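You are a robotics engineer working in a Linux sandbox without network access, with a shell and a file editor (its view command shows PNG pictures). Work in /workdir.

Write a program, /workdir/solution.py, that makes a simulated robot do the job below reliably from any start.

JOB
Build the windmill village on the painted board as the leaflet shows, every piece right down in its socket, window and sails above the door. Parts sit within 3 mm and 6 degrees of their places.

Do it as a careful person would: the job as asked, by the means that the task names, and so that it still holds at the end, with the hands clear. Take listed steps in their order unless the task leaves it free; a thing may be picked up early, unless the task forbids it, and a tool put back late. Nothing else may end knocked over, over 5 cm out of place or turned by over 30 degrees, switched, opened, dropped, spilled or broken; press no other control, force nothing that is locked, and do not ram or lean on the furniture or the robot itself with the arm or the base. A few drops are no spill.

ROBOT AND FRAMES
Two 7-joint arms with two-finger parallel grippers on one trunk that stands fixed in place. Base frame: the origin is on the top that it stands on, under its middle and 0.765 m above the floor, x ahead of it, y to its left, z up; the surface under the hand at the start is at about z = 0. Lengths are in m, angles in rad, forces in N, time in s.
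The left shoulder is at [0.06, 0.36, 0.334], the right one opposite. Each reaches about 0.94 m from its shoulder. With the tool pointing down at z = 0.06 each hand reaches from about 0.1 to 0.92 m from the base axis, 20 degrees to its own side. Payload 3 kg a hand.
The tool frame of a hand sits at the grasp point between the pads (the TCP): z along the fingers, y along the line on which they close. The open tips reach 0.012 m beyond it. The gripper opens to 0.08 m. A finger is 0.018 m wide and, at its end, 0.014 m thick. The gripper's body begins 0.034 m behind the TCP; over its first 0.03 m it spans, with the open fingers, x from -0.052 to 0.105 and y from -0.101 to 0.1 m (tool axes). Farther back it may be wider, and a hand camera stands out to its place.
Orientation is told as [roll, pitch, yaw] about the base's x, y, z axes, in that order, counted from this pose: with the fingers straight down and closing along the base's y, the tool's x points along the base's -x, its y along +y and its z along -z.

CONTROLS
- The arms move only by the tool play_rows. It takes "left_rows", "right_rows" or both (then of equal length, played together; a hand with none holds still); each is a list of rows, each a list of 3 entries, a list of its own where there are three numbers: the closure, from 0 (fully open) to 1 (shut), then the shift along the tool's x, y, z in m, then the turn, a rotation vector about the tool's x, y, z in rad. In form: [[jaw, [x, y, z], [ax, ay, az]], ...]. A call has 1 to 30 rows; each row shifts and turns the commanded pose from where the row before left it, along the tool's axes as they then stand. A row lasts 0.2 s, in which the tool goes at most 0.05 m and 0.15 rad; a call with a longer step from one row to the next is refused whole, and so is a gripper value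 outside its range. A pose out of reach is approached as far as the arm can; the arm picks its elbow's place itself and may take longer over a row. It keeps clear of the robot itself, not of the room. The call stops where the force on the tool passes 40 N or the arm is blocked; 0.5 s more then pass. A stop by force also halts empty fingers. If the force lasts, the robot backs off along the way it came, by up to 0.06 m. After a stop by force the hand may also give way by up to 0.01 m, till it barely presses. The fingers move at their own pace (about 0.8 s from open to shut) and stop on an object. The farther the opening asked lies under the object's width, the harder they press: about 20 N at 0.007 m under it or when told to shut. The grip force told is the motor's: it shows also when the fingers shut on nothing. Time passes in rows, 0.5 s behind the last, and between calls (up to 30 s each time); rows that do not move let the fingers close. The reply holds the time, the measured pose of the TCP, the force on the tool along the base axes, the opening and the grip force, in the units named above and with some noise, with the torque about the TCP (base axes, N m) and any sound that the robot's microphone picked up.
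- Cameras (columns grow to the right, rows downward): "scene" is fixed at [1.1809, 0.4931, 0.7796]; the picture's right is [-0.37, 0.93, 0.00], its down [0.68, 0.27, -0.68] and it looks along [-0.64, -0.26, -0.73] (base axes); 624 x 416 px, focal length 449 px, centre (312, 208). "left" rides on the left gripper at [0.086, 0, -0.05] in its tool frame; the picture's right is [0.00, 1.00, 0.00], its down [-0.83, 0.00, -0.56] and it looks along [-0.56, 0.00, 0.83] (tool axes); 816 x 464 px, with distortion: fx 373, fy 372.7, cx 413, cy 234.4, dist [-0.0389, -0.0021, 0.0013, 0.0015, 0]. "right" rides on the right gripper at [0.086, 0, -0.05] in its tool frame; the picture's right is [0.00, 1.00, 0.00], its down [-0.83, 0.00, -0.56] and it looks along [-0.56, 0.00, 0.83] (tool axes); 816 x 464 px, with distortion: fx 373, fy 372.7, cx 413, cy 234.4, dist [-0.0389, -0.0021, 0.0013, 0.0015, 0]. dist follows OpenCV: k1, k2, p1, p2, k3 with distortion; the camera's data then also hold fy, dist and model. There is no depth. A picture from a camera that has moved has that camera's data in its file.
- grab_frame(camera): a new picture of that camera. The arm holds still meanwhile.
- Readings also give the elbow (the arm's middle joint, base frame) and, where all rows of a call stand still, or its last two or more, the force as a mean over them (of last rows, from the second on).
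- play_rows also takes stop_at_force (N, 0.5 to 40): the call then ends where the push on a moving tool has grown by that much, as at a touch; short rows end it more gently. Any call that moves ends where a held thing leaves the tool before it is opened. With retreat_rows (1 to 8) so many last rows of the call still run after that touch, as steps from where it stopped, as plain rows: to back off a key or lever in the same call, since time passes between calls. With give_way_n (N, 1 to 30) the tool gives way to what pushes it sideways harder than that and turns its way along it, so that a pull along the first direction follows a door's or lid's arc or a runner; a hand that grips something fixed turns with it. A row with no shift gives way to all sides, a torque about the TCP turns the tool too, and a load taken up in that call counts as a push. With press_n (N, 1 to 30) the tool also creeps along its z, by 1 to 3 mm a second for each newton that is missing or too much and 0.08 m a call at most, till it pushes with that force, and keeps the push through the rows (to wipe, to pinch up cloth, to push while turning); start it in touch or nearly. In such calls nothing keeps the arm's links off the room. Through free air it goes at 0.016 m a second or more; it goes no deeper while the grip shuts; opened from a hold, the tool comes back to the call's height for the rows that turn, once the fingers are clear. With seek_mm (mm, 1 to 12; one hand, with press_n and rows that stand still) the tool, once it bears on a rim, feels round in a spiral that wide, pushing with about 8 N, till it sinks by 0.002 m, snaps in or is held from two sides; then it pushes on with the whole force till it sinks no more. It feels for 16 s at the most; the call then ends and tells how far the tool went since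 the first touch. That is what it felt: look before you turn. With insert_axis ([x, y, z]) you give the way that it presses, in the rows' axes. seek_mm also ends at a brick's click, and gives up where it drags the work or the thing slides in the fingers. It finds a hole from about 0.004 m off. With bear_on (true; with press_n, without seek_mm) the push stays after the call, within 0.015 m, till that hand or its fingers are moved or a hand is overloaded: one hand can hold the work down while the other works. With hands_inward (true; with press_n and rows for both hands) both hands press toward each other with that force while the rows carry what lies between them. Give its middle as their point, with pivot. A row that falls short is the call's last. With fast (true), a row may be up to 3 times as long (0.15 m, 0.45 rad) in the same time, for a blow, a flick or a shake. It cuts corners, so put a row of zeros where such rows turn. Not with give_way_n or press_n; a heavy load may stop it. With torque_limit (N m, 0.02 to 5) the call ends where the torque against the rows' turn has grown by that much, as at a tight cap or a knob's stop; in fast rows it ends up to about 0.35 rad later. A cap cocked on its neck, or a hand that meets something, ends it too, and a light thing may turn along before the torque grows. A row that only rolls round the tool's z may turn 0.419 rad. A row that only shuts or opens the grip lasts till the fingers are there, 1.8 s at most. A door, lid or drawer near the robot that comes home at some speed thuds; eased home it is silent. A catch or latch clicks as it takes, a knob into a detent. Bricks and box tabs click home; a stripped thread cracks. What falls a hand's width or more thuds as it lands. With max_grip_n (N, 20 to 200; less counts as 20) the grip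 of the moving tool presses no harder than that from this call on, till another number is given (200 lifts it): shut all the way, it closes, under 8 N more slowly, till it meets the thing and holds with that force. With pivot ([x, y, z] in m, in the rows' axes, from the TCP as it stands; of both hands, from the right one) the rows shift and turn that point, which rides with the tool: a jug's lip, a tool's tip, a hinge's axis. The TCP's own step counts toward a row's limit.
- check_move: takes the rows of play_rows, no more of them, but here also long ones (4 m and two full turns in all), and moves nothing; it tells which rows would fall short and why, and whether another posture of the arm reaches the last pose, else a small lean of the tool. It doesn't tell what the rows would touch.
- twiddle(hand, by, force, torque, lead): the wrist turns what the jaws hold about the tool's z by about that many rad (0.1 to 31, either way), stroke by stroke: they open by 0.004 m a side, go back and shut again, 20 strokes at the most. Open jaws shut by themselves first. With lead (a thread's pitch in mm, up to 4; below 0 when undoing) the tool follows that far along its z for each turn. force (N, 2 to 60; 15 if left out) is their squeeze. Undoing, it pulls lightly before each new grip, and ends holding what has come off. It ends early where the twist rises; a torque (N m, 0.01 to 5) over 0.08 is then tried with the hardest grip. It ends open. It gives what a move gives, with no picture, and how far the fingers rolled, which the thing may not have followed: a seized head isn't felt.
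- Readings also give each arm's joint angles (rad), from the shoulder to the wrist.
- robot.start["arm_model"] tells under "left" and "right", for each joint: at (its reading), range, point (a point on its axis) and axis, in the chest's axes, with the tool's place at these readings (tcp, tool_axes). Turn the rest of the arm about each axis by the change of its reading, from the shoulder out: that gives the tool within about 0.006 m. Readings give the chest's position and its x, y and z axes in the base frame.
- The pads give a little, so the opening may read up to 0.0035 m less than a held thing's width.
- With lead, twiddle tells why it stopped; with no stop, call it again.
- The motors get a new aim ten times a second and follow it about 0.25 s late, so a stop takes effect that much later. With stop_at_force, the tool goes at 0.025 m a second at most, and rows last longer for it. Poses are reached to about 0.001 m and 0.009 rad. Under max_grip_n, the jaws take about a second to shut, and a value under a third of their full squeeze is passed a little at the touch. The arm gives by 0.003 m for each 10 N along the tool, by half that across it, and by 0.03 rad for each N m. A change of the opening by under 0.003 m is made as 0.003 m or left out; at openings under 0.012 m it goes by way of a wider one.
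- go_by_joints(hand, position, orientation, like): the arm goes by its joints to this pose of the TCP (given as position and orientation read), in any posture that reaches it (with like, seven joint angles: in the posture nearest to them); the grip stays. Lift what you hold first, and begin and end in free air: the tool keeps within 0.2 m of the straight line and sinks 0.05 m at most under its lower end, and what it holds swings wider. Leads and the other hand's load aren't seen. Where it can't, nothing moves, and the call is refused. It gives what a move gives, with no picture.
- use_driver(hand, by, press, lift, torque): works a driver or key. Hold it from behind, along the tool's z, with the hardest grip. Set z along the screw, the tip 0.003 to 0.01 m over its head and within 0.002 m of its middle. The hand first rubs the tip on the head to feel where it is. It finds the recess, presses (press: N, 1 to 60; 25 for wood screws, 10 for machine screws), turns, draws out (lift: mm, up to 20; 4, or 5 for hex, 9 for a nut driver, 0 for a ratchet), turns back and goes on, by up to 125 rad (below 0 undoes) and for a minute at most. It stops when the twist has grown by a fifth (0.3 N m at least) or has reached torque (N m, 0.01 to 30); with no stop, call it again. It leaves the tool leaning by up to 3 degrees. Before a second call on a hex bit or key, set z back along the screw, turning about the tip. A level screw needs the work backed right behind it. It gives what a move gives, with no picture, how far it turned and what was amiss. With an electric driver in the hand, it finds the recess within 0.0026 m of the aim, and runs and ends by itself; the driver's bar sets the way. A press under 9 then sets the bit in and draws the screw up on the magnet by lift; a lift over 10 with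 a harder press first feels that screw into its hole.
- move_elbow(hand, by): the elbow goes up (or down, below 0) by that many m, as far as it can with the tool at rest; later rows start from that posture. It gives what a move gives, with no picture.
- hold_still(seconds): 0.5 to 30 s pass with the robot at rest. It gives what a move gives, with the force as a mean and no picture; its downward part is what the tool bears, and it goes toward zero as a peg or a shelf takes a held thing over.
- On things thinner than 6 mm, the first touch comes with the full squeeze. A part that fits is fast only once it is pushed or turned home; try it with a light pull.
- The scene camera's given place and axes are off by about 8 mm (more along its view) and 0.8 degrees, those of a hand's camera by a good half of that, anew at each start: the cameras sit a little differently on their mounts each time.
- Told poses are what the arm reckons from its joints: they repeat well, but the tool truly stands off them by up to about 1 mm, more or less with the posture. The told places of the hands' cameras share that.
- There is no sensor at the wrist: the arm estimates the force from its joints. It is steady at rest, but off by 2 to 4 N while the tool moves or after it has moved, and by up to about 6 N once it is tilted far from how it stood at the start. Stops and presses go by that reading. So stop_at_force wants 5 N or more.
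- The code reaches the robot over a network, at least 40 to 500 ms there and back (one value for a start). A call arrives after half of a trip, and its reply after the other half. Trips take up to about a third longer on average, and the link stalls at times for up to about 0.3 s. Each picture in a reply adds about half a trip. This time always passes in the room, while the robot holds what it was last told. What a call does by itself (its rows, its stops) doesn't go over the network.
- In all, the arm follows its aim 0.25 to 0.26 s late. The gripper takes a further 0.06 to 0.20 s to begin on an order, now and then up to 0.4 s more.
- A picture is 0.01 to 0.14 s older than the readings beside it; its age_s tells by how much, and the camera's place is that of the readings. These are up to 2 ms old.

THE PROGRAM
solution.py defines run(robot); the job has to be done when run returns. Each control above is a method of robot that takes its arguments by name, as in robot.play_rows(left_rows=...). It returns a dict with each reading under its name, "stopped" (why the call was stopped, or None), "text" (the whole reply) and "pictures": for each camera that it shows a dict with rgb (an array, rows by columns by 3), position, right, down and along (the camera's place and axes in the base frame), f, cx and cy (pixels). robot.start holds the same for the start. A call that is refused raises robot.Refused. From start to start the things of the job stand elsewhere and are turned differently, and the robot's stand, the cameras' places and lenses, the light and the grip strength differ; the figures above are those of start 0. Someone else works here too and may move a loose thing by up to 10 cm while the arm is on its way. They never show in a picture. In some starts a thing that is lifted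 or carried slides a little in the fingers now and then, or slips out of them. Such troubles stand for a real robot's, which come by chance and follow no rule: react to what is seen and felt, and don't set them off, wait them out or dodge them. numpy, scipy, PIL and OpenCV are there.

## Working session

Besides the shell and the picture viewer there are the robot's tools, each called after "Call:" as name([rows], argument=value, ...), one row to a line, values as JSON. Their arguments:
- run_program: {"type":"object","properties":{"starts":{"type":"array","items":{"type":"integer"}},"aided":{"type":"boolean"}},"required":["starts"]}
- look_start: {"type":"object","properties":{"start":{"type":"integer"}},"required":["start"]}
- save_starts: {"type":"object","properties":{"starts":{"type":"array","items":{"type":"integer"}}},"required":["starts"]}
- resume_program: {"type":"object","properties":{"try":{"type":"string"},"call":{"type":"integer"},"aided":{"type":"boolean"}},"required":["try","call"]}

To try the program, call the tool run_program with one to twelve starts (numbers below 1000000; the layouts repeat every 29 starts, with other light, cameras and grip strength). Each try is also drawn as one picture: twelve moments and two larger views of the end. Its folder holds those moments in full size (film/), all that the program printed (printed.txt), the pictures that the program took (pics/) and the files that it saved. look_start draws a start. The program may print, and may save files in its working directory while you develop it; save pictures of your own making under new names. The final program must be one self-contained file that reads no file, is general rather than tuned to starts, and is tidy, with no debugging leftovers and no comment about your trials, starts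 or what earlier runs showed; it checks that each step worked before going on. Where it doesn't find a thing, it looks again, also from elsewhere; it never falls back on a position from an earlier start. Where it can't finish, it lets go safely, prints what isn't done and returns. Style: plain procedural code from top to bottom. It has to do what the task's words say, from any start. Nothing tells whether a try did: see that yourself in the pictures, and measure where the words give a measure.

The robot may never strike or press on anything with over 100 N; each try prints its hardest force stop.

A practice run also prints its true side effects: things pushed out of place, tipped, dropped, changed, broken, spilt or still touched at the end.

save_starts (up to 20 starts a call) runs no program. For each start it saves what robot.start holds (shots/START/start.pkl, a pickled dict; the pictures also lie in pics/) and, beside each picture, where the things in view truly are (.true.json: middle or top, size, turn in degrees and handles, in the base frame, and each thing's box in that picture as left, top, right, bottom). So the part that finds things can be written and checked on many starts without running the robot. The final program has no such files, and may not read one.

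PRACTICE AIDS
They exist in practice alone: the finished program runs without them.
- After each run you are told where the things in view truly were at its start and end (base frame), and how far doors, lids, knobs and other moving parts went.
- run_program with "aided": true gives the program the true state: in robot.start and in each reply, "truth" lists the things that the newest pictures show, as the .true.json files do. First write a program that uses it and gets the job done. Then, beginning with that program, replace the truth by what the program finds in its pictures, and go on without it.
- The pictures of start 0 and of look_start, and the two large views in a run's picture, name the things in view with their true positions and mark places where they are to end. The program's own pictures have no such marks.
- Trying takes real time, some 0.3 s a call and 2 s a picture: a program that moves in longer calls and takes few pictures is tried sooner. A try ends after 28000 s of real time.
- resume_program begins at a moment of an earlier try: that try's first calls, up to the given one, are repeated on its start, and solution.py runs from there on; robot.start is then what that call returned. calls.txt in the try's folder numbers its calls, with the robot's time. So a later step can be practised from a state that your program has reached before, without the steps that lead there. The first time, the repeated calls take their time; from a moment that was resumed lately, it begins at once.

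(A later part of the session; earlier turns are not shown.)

View /workdir/v/a.png

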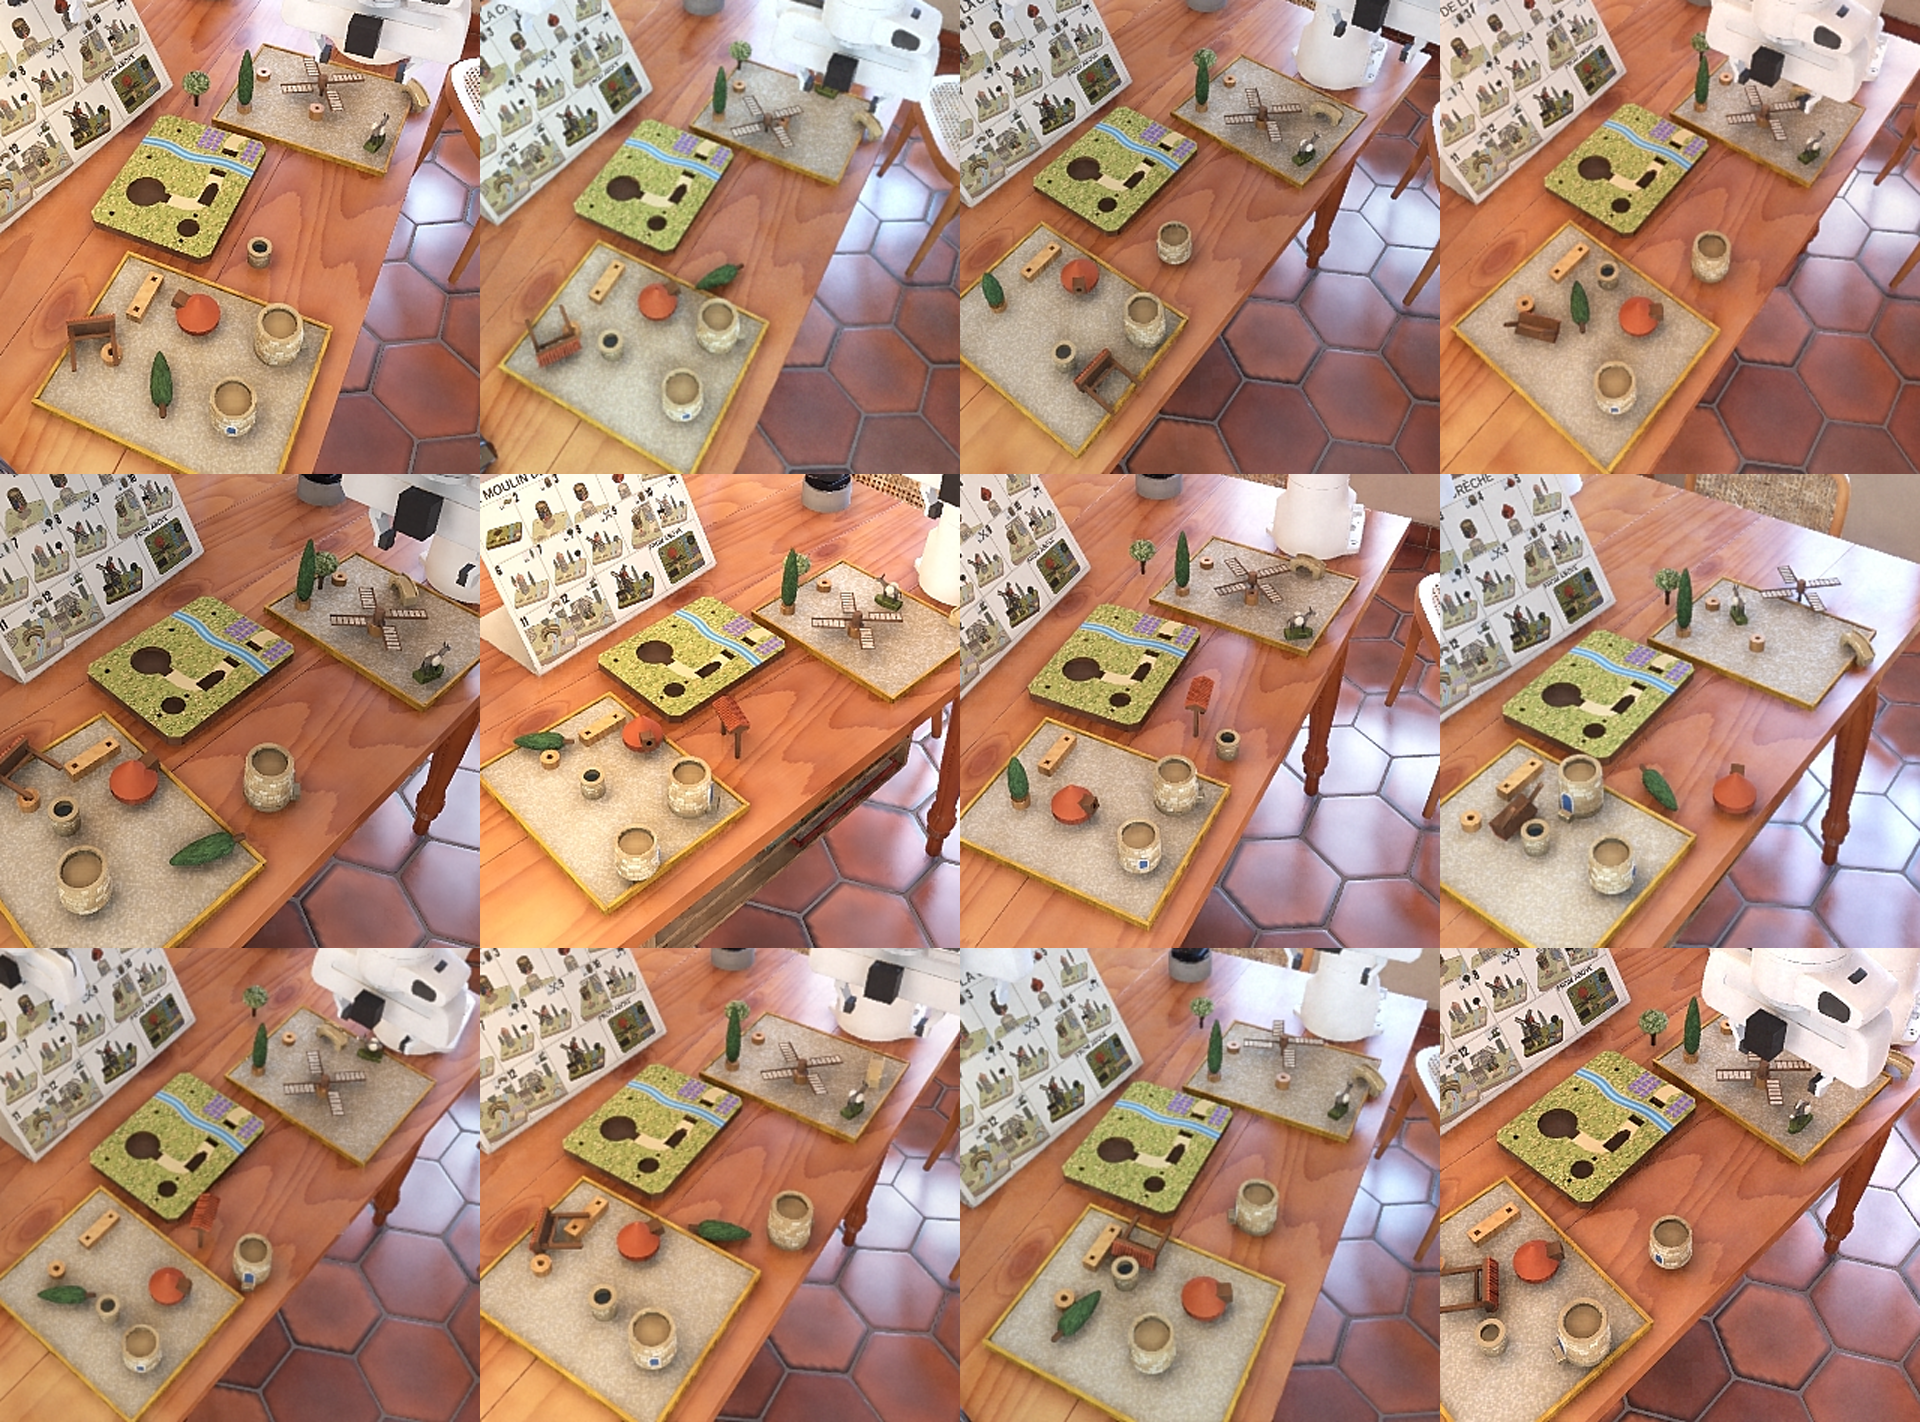

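```bash
cd /workdir; python3 -c "
import cv2,numpy as np,pickle
rows=[]
for s in [7,20,17]:
    d=pickle.load(open(f'shots/{s}/start.pkl','rb'))
    print(s,d['left_position'],d['right_position'],d['pictures']['scene']['position'],d['chest position'])
    r=[cv2.resize(d['pictures'][c]['rgb'][:,:,::-1],None,fx=416/d['pictures'][c]['rgb'].shape[0],fy=416/d['pictures'][c]['rgb'].shape[0]) for c in ['scene','left','right']]
    rows.append(np.hstack(r))
cv2.imwrite('v/a.png',np.vstack(rows))
for s in range(0,10):
    d=pickle.load(open(f'shots/{s}/start.pkl','rb'))
    p=d['pictures']['left']
    print(s,d['left_position'],d['right_position'],d['pictures']['scene']['position'],d['pictures']['scene']['f'],p['f'],p['cx'],p['cy'],p['dist'],d['chest position'])
"
```

```text
7 [0.5544, 0.0768, 0.3326] [0.3774, -0.3047, 0.259] [ 1.2158 -0.9402  0.8323] [-0.0, 0.0001, 0.334]
20 [0.6081, 0.092, 0.2448] [0.384, -0.2964, 0.278] [ 1.0855 -0.9262  0.999 ] [0.0, 0.0, 0.3341]
17 [0.4185, 0.5255, 0.3511] [0.4852, 0.0083, 0.3422] [1.4022 0.7312 0.8819] [-0.0, -0.0, 0.334]
0 [0.5294, 0.4136, 0.301] [0.5463, -0.0195, 0.2763] [1.1809 0.4931 0.7796] 448.9 373.0 413.0 234.4 [-0.0389 -0.0021  0.0013  0.0015  0.    ] [-0.0, -0.0001, 0.3342]
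1 [0.5013, 0.4473, 0.2865] [0.5974, -0.0395, 0.3116] [1.1156 0.5425 0.7929] 394.1 373.0 413.0 234.4 [-0.0389 -0.0021  0.0013  0.0015  0.    ] [0.0001, -0.0, 0.334]
2 [0.413, 0.5279, 0.3508] [0.5871, -0.0291, 0.2876] [1.0865 0.7139 0.8126] 412.3 373.0 413.0 234.4 [-0.0389 -0.0021  0.0013  0.0015  0.    ] [0.0001, -0.0001, 0.3339]
3 [0.5081, 0.4032, 0.2738] [0.6227, -0.0722, 0.297] [1.052  0.6054 0.7799] 378.6 373.0 413.0 234.4 [-0.0389 -0.0021  0.0013  0.0015  0.    ] [0.0, -0.0001, 0.334]
4 [0.4905, 0.4592, 0.299] [0.6188, -0.0232, 0.2997] [1.0501 0.7062 0.6725] 443.8 373.0 413.0 234.4 [-0.0389 -0.0021  0.0013  0.0015  0.    ] [-0.0001, 0.0001, 0.3339]
5 [0.4194, 0.53, 0.3514] [0.6946, -0.3596, 0.2411] [1.268  0.9579 0.8824] 571.5 373.0 413.0 234.4 [-0.0389 -0.0021  0.0013  0.0015  0.    ] [-0.0, -0.0001, 0.3338]
6 [0.3292, 0.4284, 0.3324] [0.6946, -0.3598, 0.2415] [1.449  0.7459 0.895 ] 571.5 373.0 413.0 234.4 [-0.0389 -0.0021  0.0013  0.0015  0.    ] [0.0, -0.0, 0.334]
7 [0.5544, 0.0768, 0.3326] [0.3774, -0.3047, 0.259] [ 1.2158 -0.9402  0.8323] 571.5 373.0 413.0 234.4 [-0.0389 -0.0021  0.0013  0.0015  0.    ] [-0.0, 0.0001, 0.334]
8 [0.4245, 0.4415, 0.3504] [0.6082, -0.0337, 0.2598] [1.1331 0.7277 1.1169] 534.6 373.0 413.0 234.4 [-0.0389 -0.0021  0.0013  0.0015  0.    ] [-0.0, 0.0001, 0.3341]
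9 [0.4692, 0.4803, 0.2849] [0.5657, -0.0018, 0.3376] [1.1197 0.6408 0.7013] 413.5 373.0 413.0 234.4 [-0.0389 -0.0021  0.0013  0.0015  0.    ] [-0.0001, -0.0001, 0.3339]
```

View /workdir/v/a.png

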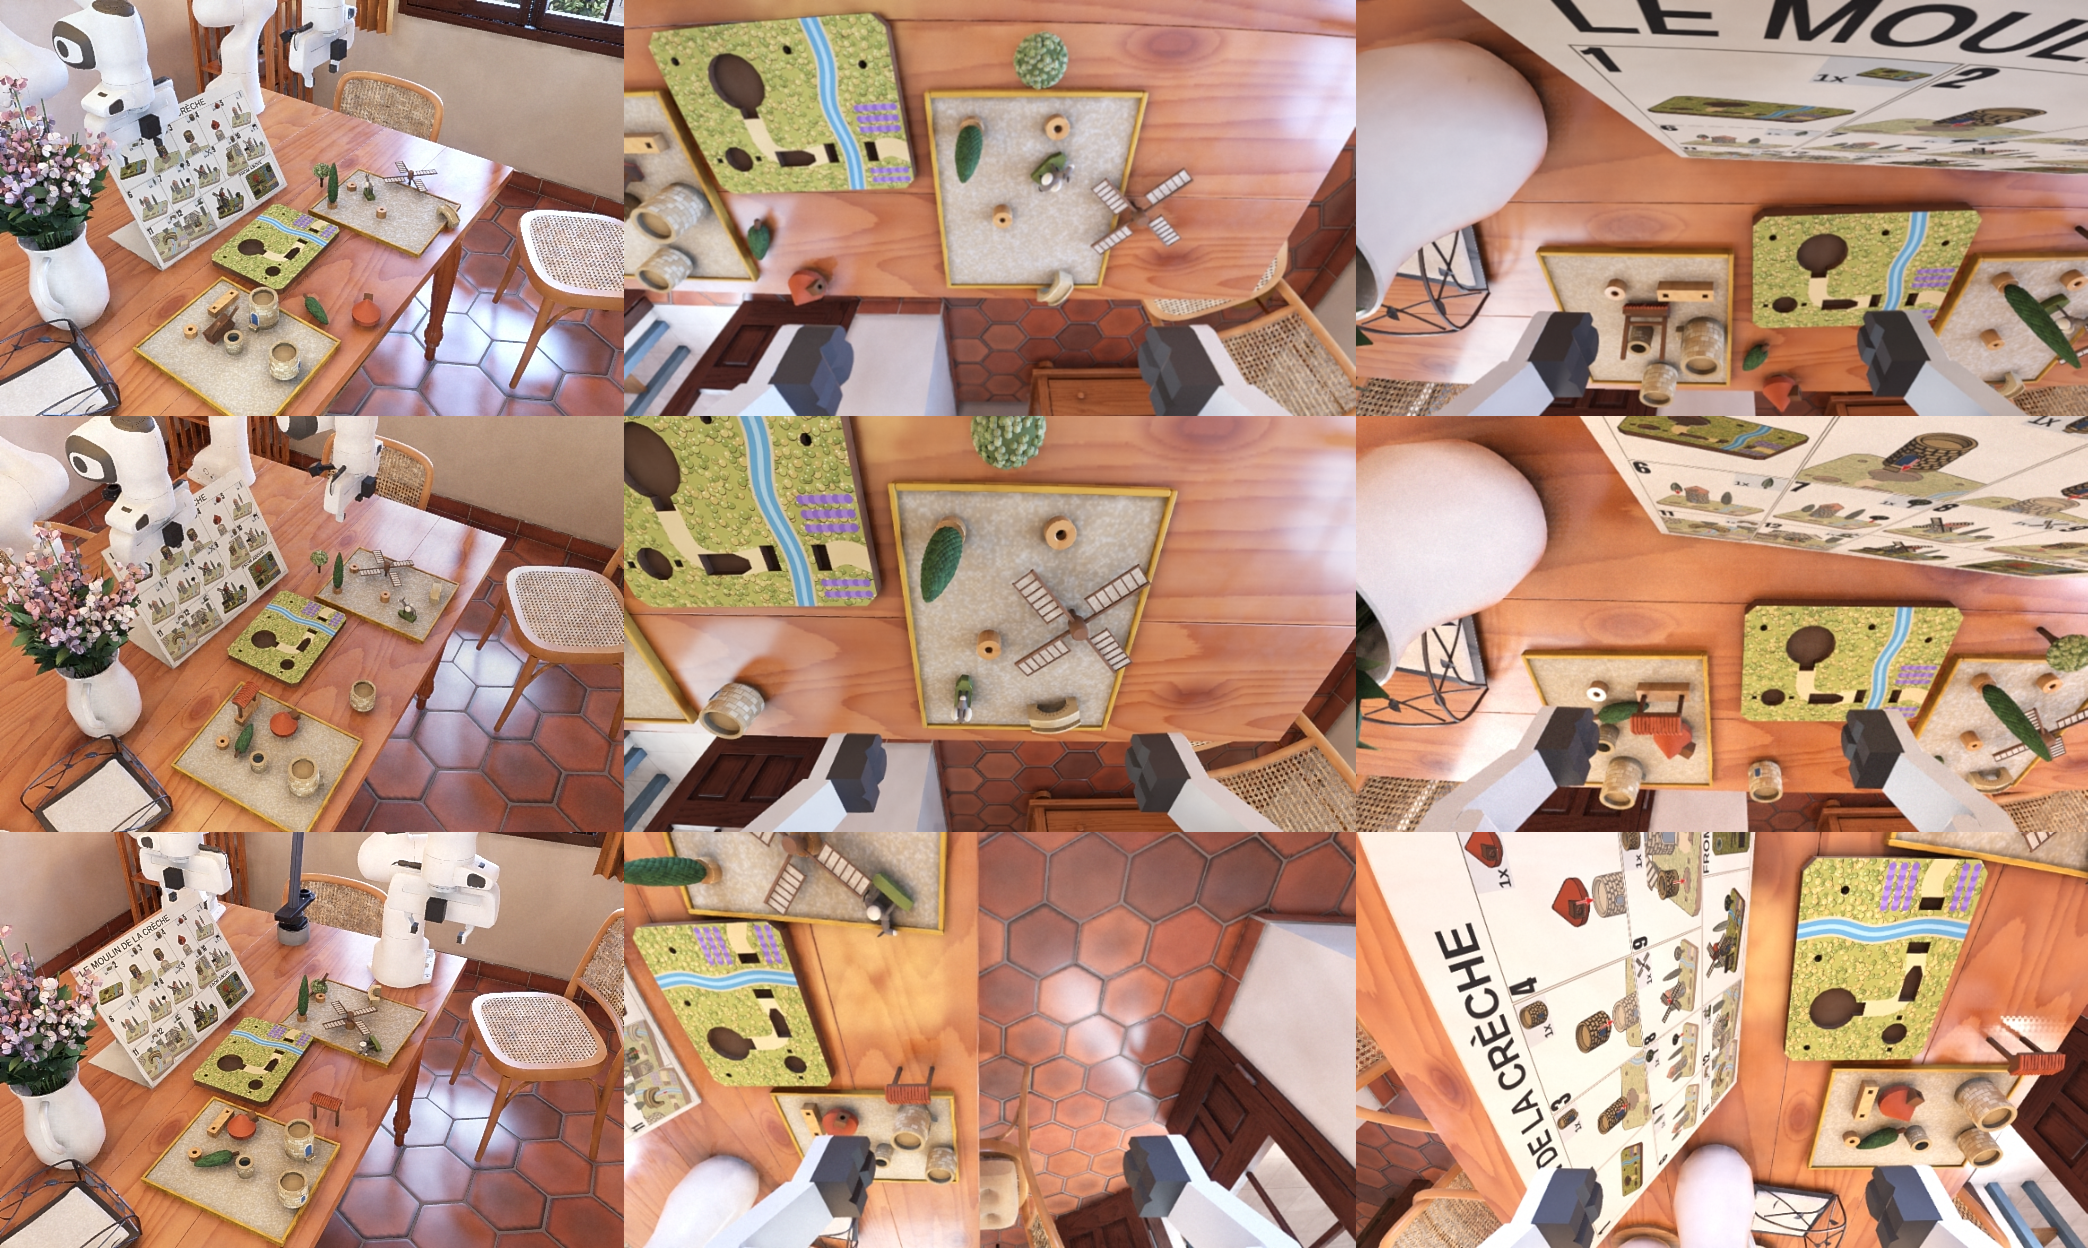

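```bash
cd /workdir; mkdir -p dev; cat > dev/explib.py <<'E'
import numpy as np, pickle, time, cv2
from scipy.spatial.transform import Rotation as Rot
DOWN = np.diag([-1.0, 1.0, -1.0])
S = {}
def pose(R, p):
    T = np.eye(4); T[:3, :3] = R; T[:3, 3] = p; return T
def rot(axis, a):
    return Rot.from_euler(axis, a).as_matrix()
def told(r, h):
    return pose(Rot.from_euler('xyz', r[h + '_orientation']).as_matrix() @ DOWN, r[h + '_position'])
def init(robot):
    S['robot'] = robot; S['r'] = robot.start; S['jaw'] = {'left': 0., 'right': 0.}; S['shots'] = []
def rows_to(A, B, jaw, step=0.04, turn=0.14):
    rv = Rot.from_matrix(A[:3, :3].T @ B[:3, :3]).as_rotvec()
    d = B[:3, 3] - A[:3, 3]
    n = max(1, int(np.ceil(max(np.linalg.norm(d) / step, np.linalg.norm(rv) / turn))))
    rows = []
    for i in range(n):
        R = A[:3, :3] @ Rot.from_rotvec(rv * i / n).as_matrix()
        rows.append([jaw, (R.T @ d / n).tolist(), (rv / n).tolist()])
    return rows
def move(h, B, step=0.04, turn=0.14, **kw):
    rows = rows_to(told(S['r'], h), B, S['jaw'][h], step, turn)
    for i in range(0, len(rows), 30):
        S['r'] = r = S['robot'].play_rows(**{h + '_rows': rows[i:i + 30]}, **kw)
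        if r['stopped']:
            print('stopped', r['stopped']); break
    A = told(r, h)
    print('move', h, np.round(B[:3, 3], 4), 'err', np.round(1000 * (A[:3, 3] - B[:3, 3]), 1), np.round(1000*Rot.from_matrix(A[:3, :3] @ B[:3, :3].T).as_rotvec(), 1), r[h + '_joint angles'], r[h+'_contact_force'], r['time_s'], list(r.get('pictures',{})))
    return r
CAM = pose(np.array([[0, 1, 0], [-0.8262, 0, -0.5634], [-0.5634, 0, 0.8262]]).T, [0.086, 0, -0.05])
def view(target, dist, az, el):
    az, el = np.radians([az, el])
    a = np.array([np.cos(az) * np.cos(el), np.sin(az) * np.cos(el), -np.sin(el)])
    r = np.array([-np.sin(az), np.cos(az), 0])
    C = pose(np.array([r, np.cross(a, r), a]).T, np.array(target) - dist * a)
    return C @ np.linalg.inv(CAM)
def shot(h, tag=''):
    r = S['robot'].grab_frame(camera=h)
    S['r'] = r
    r['tag'] = tag
    S['shots'].append(dict(r))
    return r
def dump():
    pickle.dump(S['shots'], open('shots.pkl', 'wb'))
E
cat > dev/e1.py <<'E'
def run(robot):
    init(robot)
    print(robot.start.get('truth'))
    t=time.time()
    r = move('right', pose(DOWN, [0.5, -0.02, 0.40]))
    print(r['text'], time.time()-t)
    move('right', pose(DOWN, [0.45, -0.40, 0.40]))
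    move('left', view([0.549,0.183,0.019], 0.3, 0, 89)); r=shot('left','board')
    print(r['text'], time.time()-t)
    move('left', view([0.549,0.183,0.019], 0.2, -90, 89)); shot('left','board')
    yaw = np.radians(-12)
    ex = np.array([np.cos(yaw), np.sin(yaw), 0]); ey = np.array([-np.sin(yaw), np.cos(yaw), 0])
    c = np.array([0.522, -0.073, 0.133]) + 0.03 * ey
    up = -0.45 * ey + np.array([0, 0, 0.89])
    move('left', view(c, 0.26, -102, 27)); shot('left')
    for v in (0.065,-0.01,-0.085):
        for u in (0.11,-0.11):
            move('left', view(c + u * ex + v * up, 0.15, -102, 27 if v>-0.05 else 45)); shot('left')
    print(robot.check_move(left_rows=[[0,[0,0,-0.1],[0,0,0]],[0,[0,0,0],[0,0,3.0]],[0,[0,0,0],[0,0,2.0]]]))
    dump()
    print(time.time()-t)
    import os,sys; print(os.getcwd(), os.cpu_count(), sys.version)
E
cat dev/explib.py dev/e1.py > solution.py
```

```text
(no output)
```

Call:
run_program(starts=[0], aided=true)

```text
start 0: the program crashed; ended at 7 s after 4 calls; force stops 0; side effects: none; picture: runs/004_start0/film.png
truly, at the start (base frame, m): painted village board middle [0.549, 0.183, 0.01], turned 180.0 degrees; mill tower foot middle [0.751, 0.413, 0.038], turned -145.0 degrees; mill tower top middle [0.858, 0.391, 0.033], turned 109.0 degrees; well roof middle [0.849, 0.201, 0.028], turned -55.0 degrees; mill roof middle [0.757, 0.299, 0.034], turned -5.0 degrees; sail cross middle [0.262, 0.318, 0.03], turned -16.0 degrees; tall cypress middle [0.35, 0.208, 0.071], turned 179.0 degrees; stone well middle [0.632, 0.34, 0.016], turned 175.0 degrees; stone bridge middle [0.205, 0.47, 0.02], turned 46.0 degrees; little olive tree middle [0.365, 0.124, 0.034], turned 153.0 degrees; clay donkey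 middle [0.34, 0.437, 0.037], turned 164.0 degrees; short cypress middle [0.861, 0.3, 0.02], turned -61.0 degrees; windmill leaflet middle [0.522, -0.073, 0.133], turned 168.0 degrees; flower bunch middle [0.926, -0.019, 0.254], turned 90.0 degrees; village piece tray middle [0.282, 0.319, 0.014], turned 179.0 degrees; village piece tray middle [0.818, 0.316, 0.012], turned 180.0 degrees
truly, at the end (base frame, m): painted village board middle [0.549, 0.183, 0.01], turned 180.0 degrees; mill tower foot middle [0.751, 0.413, 0.038], turned -145.0 degrees; mill tower top middle [0.858, 0.391, 0.033], turned 109.0 degrees; well roof middle [0.849, 0.201, 0.028], turned -55.0 degrees; mill roof middle [0.757, 0.299, 0.034], turned -5.0 degrees; sail cross middle [0.262, 0.318, 0.03], turned -16.0 degrees; tall cypress middle [0.35, 0.208, 0.071], turned 179.0 degrees; stone well middle [0.632, 0.34, 0.016], turned 175.0 degrees; stone bridge middle [0.205, 0.47, 0.02], turned 46.0 degrees; little olive tree middle [0.365, 0.124, 0.034], turned 153.0 degrees; clay donkey middle [0.34, 0.437, 0.037], turned 164.0 degrees; short cypress middle [0.861, 0.3, 0.02], turned -61.0 degrees; windmill leaflet middle [0.522, -0.073, 0.133], turned 168.0 degrees; village piece tray middle [0.818, 0.316, 0.012], turned 180.0 degrees; village piece tray middle [0.282, 0.319, 0.014], turned 179.0 degrees; flower bunch middle [0.926, -0.019, 0.254], turned 90.0 degrees
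'foot_top_z': [0.0, 0.265]}, {'name': 'flower bunch', 'centre': [0.926, -0.019, 0.254], 'size': [0.321, 0.229, 0.497], 'yaw': 90.0, 'tilt': 0, 'foot_top_z': [0.006, 0.503]}, {'name': 'village piece tray', 'centre': [0.282, 0.319, 0.014], 'size': [0.24, 0.3, 0.028], 'yaw': 179.0, 'tilt': 0, 'foot_top_z': [0.0, 0.028]}, {'name': 'village piece tray', 'centre': [0.818, 0.316, 0.012], 'size': [0.24, 0.3, 0.024], 'yaw': 180.0, 'tilt': 0, 'foot_top_z': [0.0, 0.024]}]
move right [ 0.5  -0.02  0.4 ] err [-0.4  0.1 -0.8] [ 0. -2.  2.] [0.548, -0.016, 0.11, 1.913, 0.0, 1.243, 0.656] [1.5, -0.5, -0.2] 1.4 []
time_s: 1.4
left_position: [0.5295, 0.4135, 0.3009]
left_orientation: [0.0, 0.002, 0.0]
left_contact_force: [0.1, -0.2, 0.2]
left_torque: [0.03, 0.0, 0.0]
left_width: 0.0799
left_grasp_force: 0.1
left_joint angles: [-0.143, -0.187, 0.028, 2.365, 0.005, 0.963, -0.117]
left_elbow: [0.0831, 0.3609, 0.6601]
right_position: [0.4996, -0.0199, 0.3992]
right_orientation: [0.0, -0.002, 0.002]
right_contact_force: [1.5, -0.5, -0.2]
right_torque: [0.02, 0.25, -0.01]
right_width: 0.0799
right_grasp_force: 0.0
right_joint angles: [0.548, -0.016, 0.11, 1.913, 0.0, 1.243, 0.656]
right_elbow: [0.121, -0.3122, 0.6511]
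right joints allow a turn about the tool's z of: [1.396, -4.189]
chest position: [-0.0, -0.0001, 0.3342]
chest axes: [[1.0, 0.0, 0.0], [0.0, 1.0, 0.0], [0.0, 0.0, 1.0]] 0.779576301574707
move right [ 0.45 -0.4   0.4 ] err [-0.7 -0.9  1.5] [3. 0. 2.] [0.257, -0.553, -0.305, 2.409, -0.162, 1.271, 0.042] [1.9, 0.2, -0.1] 4.0 []
move left [0.5882 0.183  0.23  ] err [ 0.5  1.1 -0.3] [-0. -2.  0.] [0.084, 0.489, 0.218, 1.632, 0.065, 1.587, 0.29] [0.8, 0.5, 0.0] 6.8 []
taken 4.487273216247559
Traceback (most recent call last):
  File "solution.py", line 55, in run
    move('left', view([0.549,0.183,0.019], 0.2, -90, 89)); shot('left','board')
    ~~~~^^^^^^^^^^^^^^^^^^^^^^^^^^^^^^^^^^^^^^^^^^^^^^^^^
  File "solution.py", line 23, in move
    rows = rows_to(told(S['r'], h), B, S['jaw'][h], step, turn)
                   ~~~~^^^^^^^^^^^
  File "solution.py", line 10, in told
    return pose(Rot.from_euler('xyz', r[h + '_orientation']).as_matrix() @ DOWN, r[h + '_position'])
                                      ~^^^^^^^^^^^^^^^^^^^^
KeyError: 'left_orientation'
```

```bash
cd /workdir; python3 - <<'E'
s=open('dev/explib.py').read()
s=s.replace("    S['r'] = r\n    r['tag'] = tag","    r['tag'] = tag; r['read'] = {k: v for k, v in S['r'].items() if k != 'pictures'}")
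s=s.replace("    print('move', h,","    if np.linalg.norm(A[:3, 3] - B[:3, 3]) > 0.003: print('move', h,")
open('dev/explib.py','w').write(s)
s=open('dev/e1.py').read()
s=s.replace("    print(robot.start.get('truth'))\n","").replace("    print(r['text'], time.time()-t)\n","")
open('dev/e1.py','w').write(s)
E
cat dev/explib.py dev/e1.py > solution.py; ls -R runs/004_start0; cat runs/004_start0/calls.txt | cut -c1-300
```

```text
runs/004_start0:
calls.txt
film
film.png
pics
printed.txt
solution.py

runs/004_start0/film:
00_0s.png
01_0s.png
02_0s.png
03_7s.png
04_7s.png
05_7s.png
06_7s.png
07_7s.png
08_7s.png
09_7s.png
10_7s.png
11_7s.png

runs/004_start0/pics:
000_left.json
000_left.png
000_right.json
000_right.png
000_scene.json
000_scene.png
005_left.json
005_left.png
1 1.4 s play_rows
2 4.0 s play_rows
3 6.8 s play_rows
4 6.9 s grab_frame
```

Call:
run_program(starts=[0], aided=true)

```text
start 0: the program ran to its end; ended at 25 s after 21 calls; force stops 0; side effects: none; picture: runs/005_start0/film.png
truly, at the start (base frame, m): painted village board middle [0.549, 0.183, 0.01], turned 180.0 degrees; mill tower foot middle [0.751, 0.413, 0.038], turned -145.0 degrees; mill tower top middle [0.858, 0.391, 0.033], turned 109.0 degrees; well roof middle [0.849, 0.201, 0.028], turned -55.0 degrees; mill roof middle [0.757, 0.299, 0.034], turned -5.0 degrees; sail cross middle [0.262, 0.318, 0.03], turned -16.0 degrees; tall cypress middle [0.35, 0.208, 0.071], turned 179.0 degrees; stone well middle [0.632, 0.34, 0.016], turned 175.0 degrees; stone bridge middle [0.205, 0.47, 0.02], turned 46.0 degrees; little olive tree middle [0.365, 0.124, 0.034], turned 153.0 degrees; clay donkey middle [0.34, 0.437, 0.037], turned 164.0 degrees; short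 cypress middle [0.861, 0.3, 0.02], turned -61.0 degrees; windmill leaflet middle [0.522, -0.073, 0.133], turned 168.0 degrees; flower bunch middle [0.926, -0.019, 0.254], turned 90.0 degrees; village piece tray middle [0.282, 0.319, 0.014], turned 179.0 degrees; village piece tray middle [0.818, 0.316, 0.012], turned 180.0 degrees
truly, at the end (base frame, m): painted village board middle [0.549, 0.183, 0.01], turned 180.0 degrees; mill tower foot middle [0.751, 0.413, 0.038], turned -145.0 degrees; mill tower top middle [0.858, 0.391, 0.033], turned 109.0 degrees; well roof middle [0.849, 0.201, 0.028], turned -55.0 degrees; mill roof middle [0.757, 0.299, 0.034], turned -5.0 degrees; sail cross middle [0.262, 0.318, 0.03], turned -16.0 degrees; tall cypress middle [0.35, 0.208, 0.071], turned 179.0 degrees; stone well middle [0.632, 0.34, 0.016], turned 175.0 degrees; stone bridge middle [0.205, 0.47, 0.02], turned 46.0 degrees; little olive tree middle [0.365, 0.124, 0.034], turned 153.0 degrees; clay donkey middle [0.34, 0.437, 0.037], turned 164.0 degrees; short cypress middle [0.861, 0.3, 0.02], turned -61.0 degrees; windmill leaflet middle [0.522, -0.073, 0.133], turned 168.0 degrees; village piece tray middle [0.282, 0.319, 0.014], turned 179.0 degrees
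ne, 'text': 'left hand would fall short: row 3 (row 3: joint 2, 7 at its end (1 is at the shoulder); short by 0.002 m and 1.606 rad; another posture of the arm reaches the last pose)', 'left hand would fall short': 'row 3 (row 3: joint 2, 7 at its end (1 is at the shoulder); short by 0.002 m and 1.606 rad; another posture of the arm reaches the last pose)', 'truth': [{'name': 'painted village board', 'centre': [0.549, 0.183, 0.01], 'size': [0.25, 0.19, 0.019], 'yaw': 180.0, 'tilt': 0, 'foot_top_z': [0.0, 0.019]}, {'name': 'mill tower foot', 'centre': [0.751, 0.413, 0.038], 'size': [0.058, 0.068, 0.06], 'yaw': -145.0, 'tilt': 0, 'foot_top_z': [0.008, 0.068]}, {'name': 'mill tower top', 'centre': [0.858, 0.391, 0.033], 'size': [0.055, 0.055, 0.05], 'yaw': 109.0, 'tilt': 0, 'foot_top_z': [0.008, 0.058]}, {'name': 'well roof', 'centre': [0.849, 0.201, 0.028], 'size': [0.058, 0.03, 0.071], 'yaw': -55.0, 'tilt': 94, 'foot_top_z': [0.007, 0.049]}, {'name': 'mill roof', 'centre': [0.757, 0.299, 0.034], 'size': [0.057, 0.064, 0.052], 'yaw': -5.0, 'tilt': 0, 'foot_top_z': [0.008, 0.06]}, {'name': 'sail cross', 'centre': [0.262, 0.318, 0.03], 'size': [0.134, 0.134, 0.044], 'yaw': -16.0, 'tilt': 0, 'foot_top_z': [0.008, 0.052]}, {'name': 'tall cypress', 'centre': [0.35, 0.208, 0.071], 'size': [0.027, 0.026, 0.125], 'yaw': 179.0, 'tilt': 0, 'foot_top_z': [0.008, 0.133]}, {'name': 'stone well', 'centre': [0.632, 0.34, 0.016], 'size': [0.034, 0.034, 0.032], 'yaw': 175.0, 'tilt': 0, 'foot_top_z': [0.0, 0.032]}, {'name': 'stone bridge', 'centre': [0.205, 0.47, 0.02], 'size': [0.06, 0.024, 0.031], 'yaw': 46.0, 'tilt': 10, 'foot_top_z': [0.0, 0.04]}, {'name': 'little olive tree', 'centre': [0.365, 0.124, 0.034], 'size': [0.05, 0.05, 0.067], 'yaw': 153.0, 'tilt': 0, 'foot_top_z': [0.0, 0.068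]}, {'name': 'clay donkey', 'centre': [0.34, 0.437, 0.037], 'size': [0.052, 0.023, 0.058], 'yaw': 164.0, 'tilt': 0, 'foot_top_z': [0.008, 0.066]}, {'name': 'short cypress', 'centre': [0.861, 0.3, 0.02], 'size': [0.027, 0.026, 0.085], 'yaw': -61.0, 'tilt': 95, 'foot_top_z': [0.004, 0.037]}, {'name': 'windmill leaflet', 'centre': [0.522, -0.073, 0.133], 'size': [0.42, 0.193, 0.265], 'yaw': 168.0, 'tilt': 0, 'foot_top_z': [0.0, 0.265]}, {'name': 'village piece tray', 'centre': [0.282, 0.319, 0.014], 'size': [0.24, 0.3, 0.028], 'yaw': 179.0, 'tilt': 0, 'foot_top_z': [0.0, 0.028]}], 'pictures': {}}
19.635718822479248
/workdir/runs/005_start0 2 3.13.15 (main, Aug  5 2026, 12:25:43) [GCC 15.3.0]
```

```bash
cd /workdir; python3 -c "
import cv2,numpy as np,pickle
S=pickle.load(open('runs/005_start0/shots.pkl','rb'))
I=[s['pictures']['left']['rgb'][::-1,::-1,::-1] for s in S]
cv2.imwrite('v/a.png',np.vstack([np.hstack(I[i:i+2]) for i in (3,5,7)]))
cv2.imwrite('v/b.png',np.vstack([np.hstack([I[1],I[2]])]))
print(S[0]['pictures']['left'].keys())
"
```

```text
dict_keys(['position', 'right', 'down', 'along', 'f', 'cx', 'cy', 'fy', 'dist', 'model', 'age_s', 'rgb'])
```

View /workdir/v/a.png

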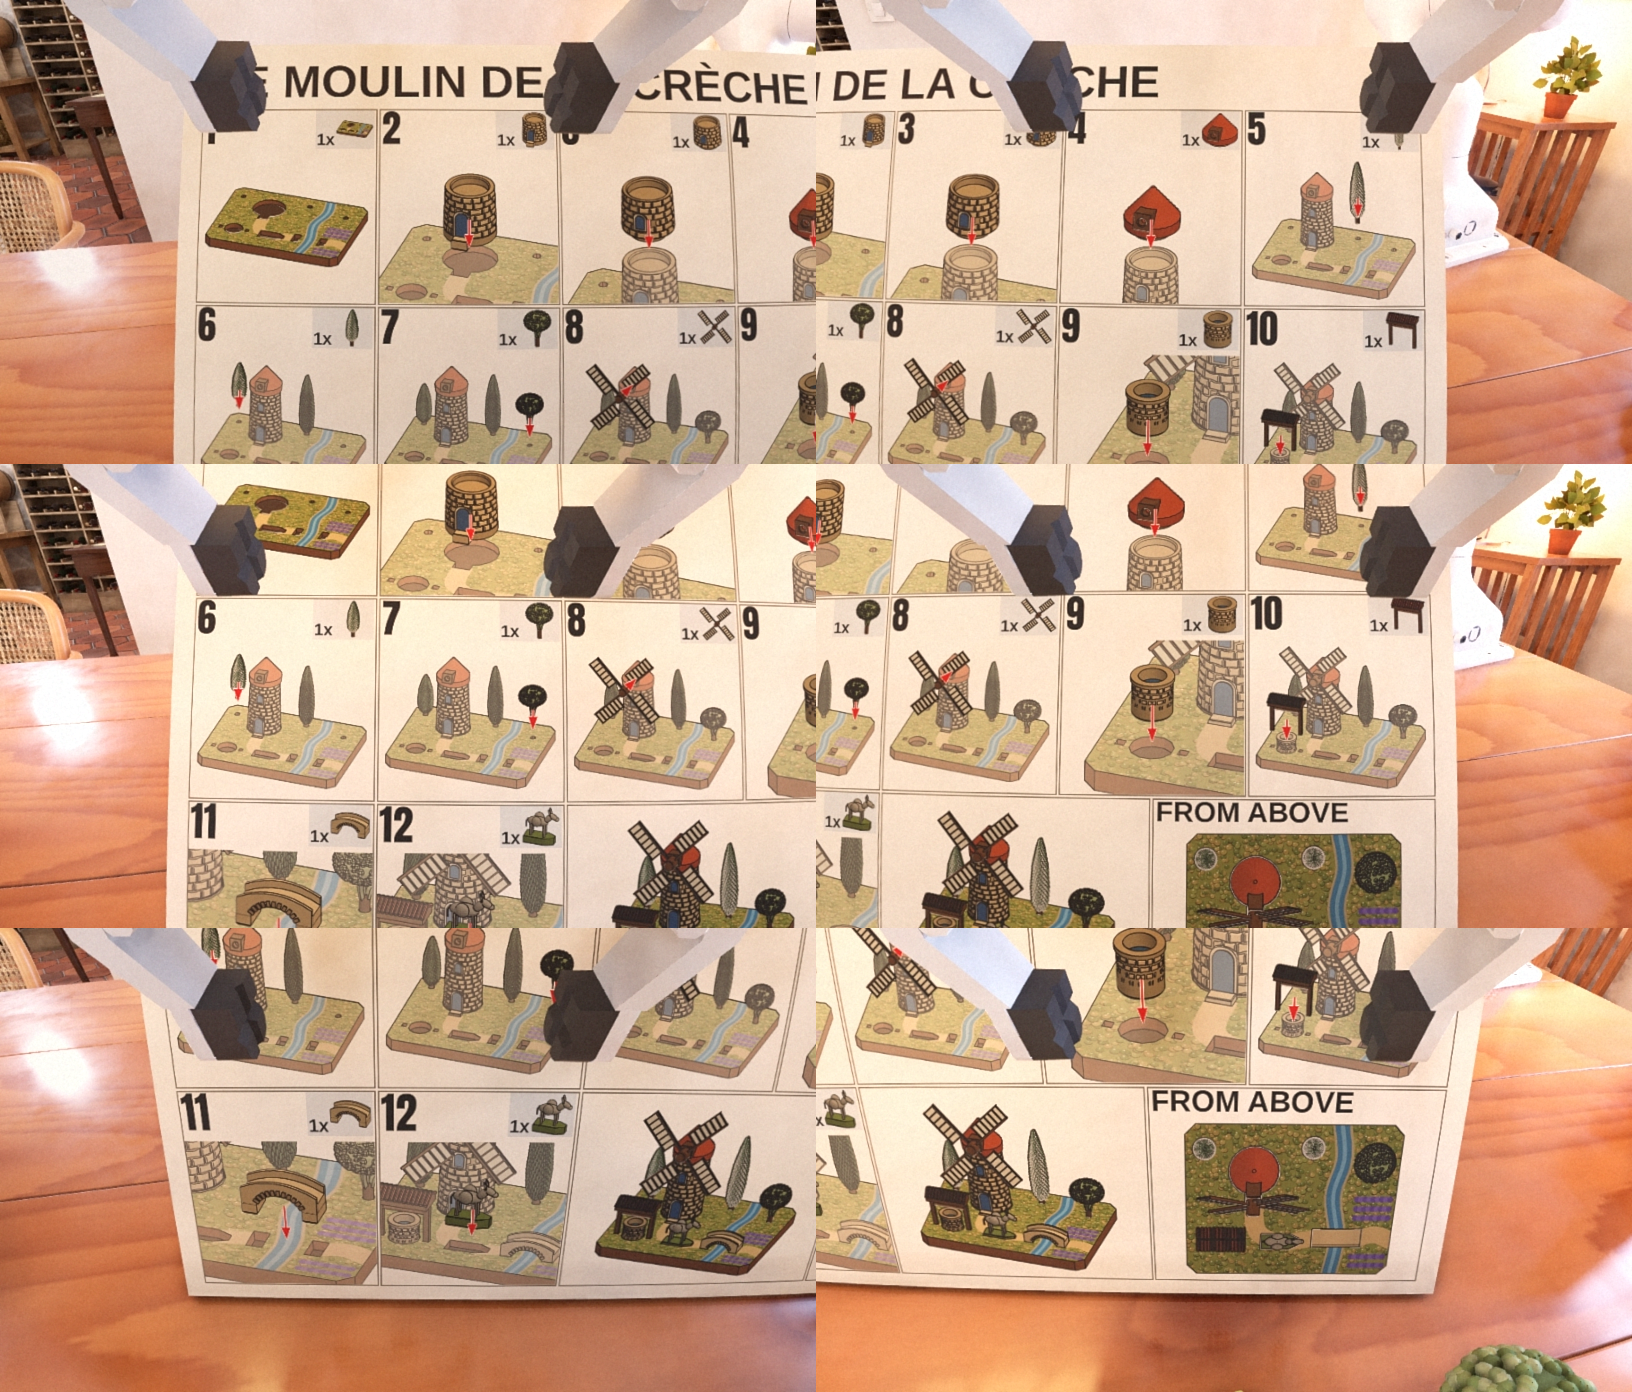

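View /workdir/v/b.png

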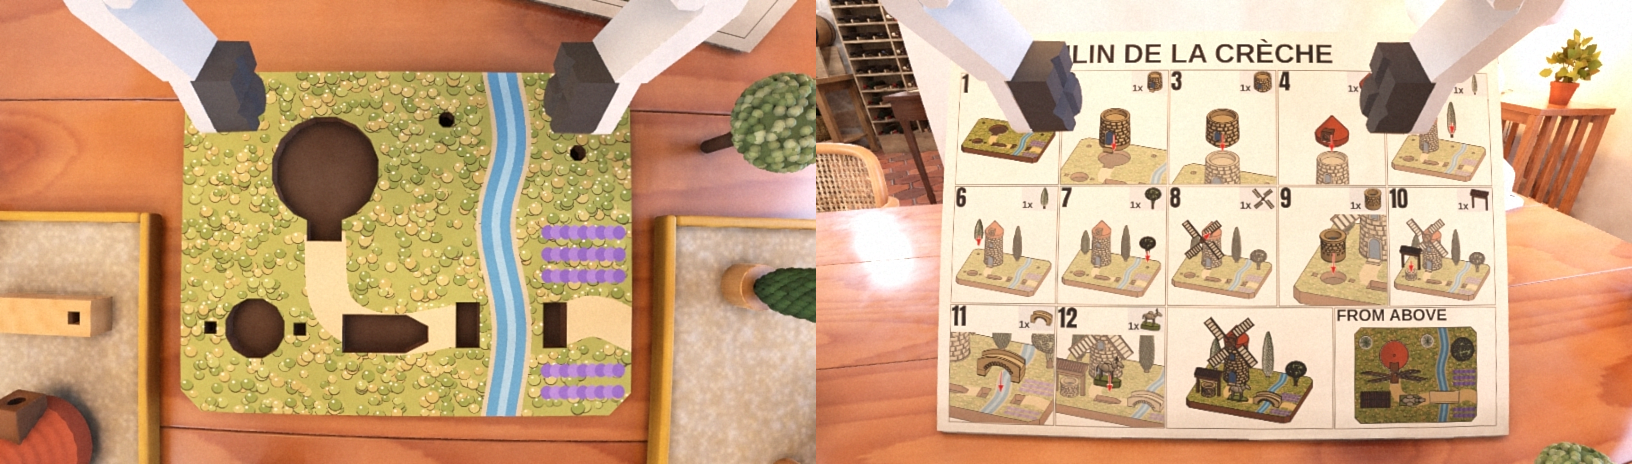

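View /workdir/runs/005_start0/film.png

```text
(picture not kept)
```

```bash
cd /workdir; cat > dev/e2.py <<'E'
def shifted(T, d):
    T = T.copy(); T[:3, 3] += d; return T
def run(robot):
    init(robot)
    tr = {t['name']: np.array(t['centre']) for t in robot.start['truth']}
    p = robot.start['right_position']
    move('right', pose(DOWN, [p[0], p[1], 0.40]))
    move('right', pose(DOWN, [0.45, -0.40, 0.40]))
    b = tr['painted village board'] + [0, 0, 0.009]
    for az, el, d in [(0, 60, 0.27), (60, 80, 0.27), (0, 100, 0.25), (-60, 60, 0.25), (-90, 85, 0.2), (-150, 75, 0.25), (-90, 50, 0.27)]:
        move('left', view(b, d, az, el)); robot.hold_still(seconds=0.5); shot('left', 'cal')
    for c, az, el, tag in [([0.29, 0.31, 0], -90, 80, 'near'), ([0.55, 0.3, 0], -90, 80, 'mid'), ([0.79, 0.32, 0], 0, 70, 'far')]:
        T = view(c, 0.3, az, el)
        for d in [(0, 0), (0.04, 0), (0, 0.04), (-0.04, 0), (0, -0.04)]:
            move('left', shifted(T, [*d, 0])); robot.hold_still(seconds=0.5); shot('left', tag)
    for n, vs in [('well roof', [(0, 80), (-77, 15), (-130, 25), (13, 20)]), ('stone well', [(-10, 80), (-10, 20), (-90, 10)]), ('mill tower foot', [(-50, 80), (-56, 15), (-100, 20)]),
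                  ('mill tower top', [(-20, 70), (-70, 20)]), ('mill roof', [(0, 70), (10, 25), (-60, 50)]), ('short cypress', [(0, 60), (-10, 15)]),
                  ('little olive tree', [(-120, 80), (-140, 20)]), ('tall cypress', [(-140, 15)]), ('sail cross', [(-140, 80), (-170, 20)]), ('clay donkey', [(-147, 85), (-147, 10), (-100, 20), (-57, 15)])]:
        for az, el in vs:
            T = view(tr[n], 0.125, az, el)
            A = told(S['r'], 'left')
            move('left', shifted(A, [0, 0, max(0, 0.22 - A[2, 3])]))
            move('left', shifted(T, [0, 0, max(0, 0.22 - T[2, 3])]))
            move('left', T); robot.hold_still(seconds=0.5); shot('left', n)
    A = told(S['r'], 'left')
    move('left', shifted(A, [0, 0, 0.2]))
    move('left', pose(DOWN, [0.5, 0.2, 0.40]))
    move('right', view([0.5, 0.2, 0.5], 0.36, 90, 20)); shot('right', 'hand')
    move('right', view([0.5, 0.2, 0.46], 0.26, 90, 0)); robot.hold_still(seconds=0.5); shot('right', 'hand')
    move('left', pose(rot('z', -1.5708) @ DOWN, [0.5, 0.2, 0.40])); robot.hold_still(seconds=0.5); shot('right', 'hand')
    move('left', pose(rot('z', 0) @ DOWN, [0.5, 0.2, 0.40]))
    move('left', pose(rot('z', 1.5708) @ DOWN, [0.5, 0.2, 0.40])); robot.hold_still(seconds=0.5); shot('right', 'hand')
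    move('left', pose(rot('z', 0) @ DOWN, [0.5, 0.2, 0.40]))
    move('left', view([0.1, 0.1, 0.3], 0.5, -150, 30)); robot.hold_still(seconds=0.5); shot('left', 'robot')
    move('right', view([0.1, 0.25, 0.25], 0.6, 120, 20)); robot.hold_still(seconds=0.5); shot('right', 'robot')
    dump()
E
cat dev/explib.py dev/e2.py > solution.py
```

```text
(no output)
```

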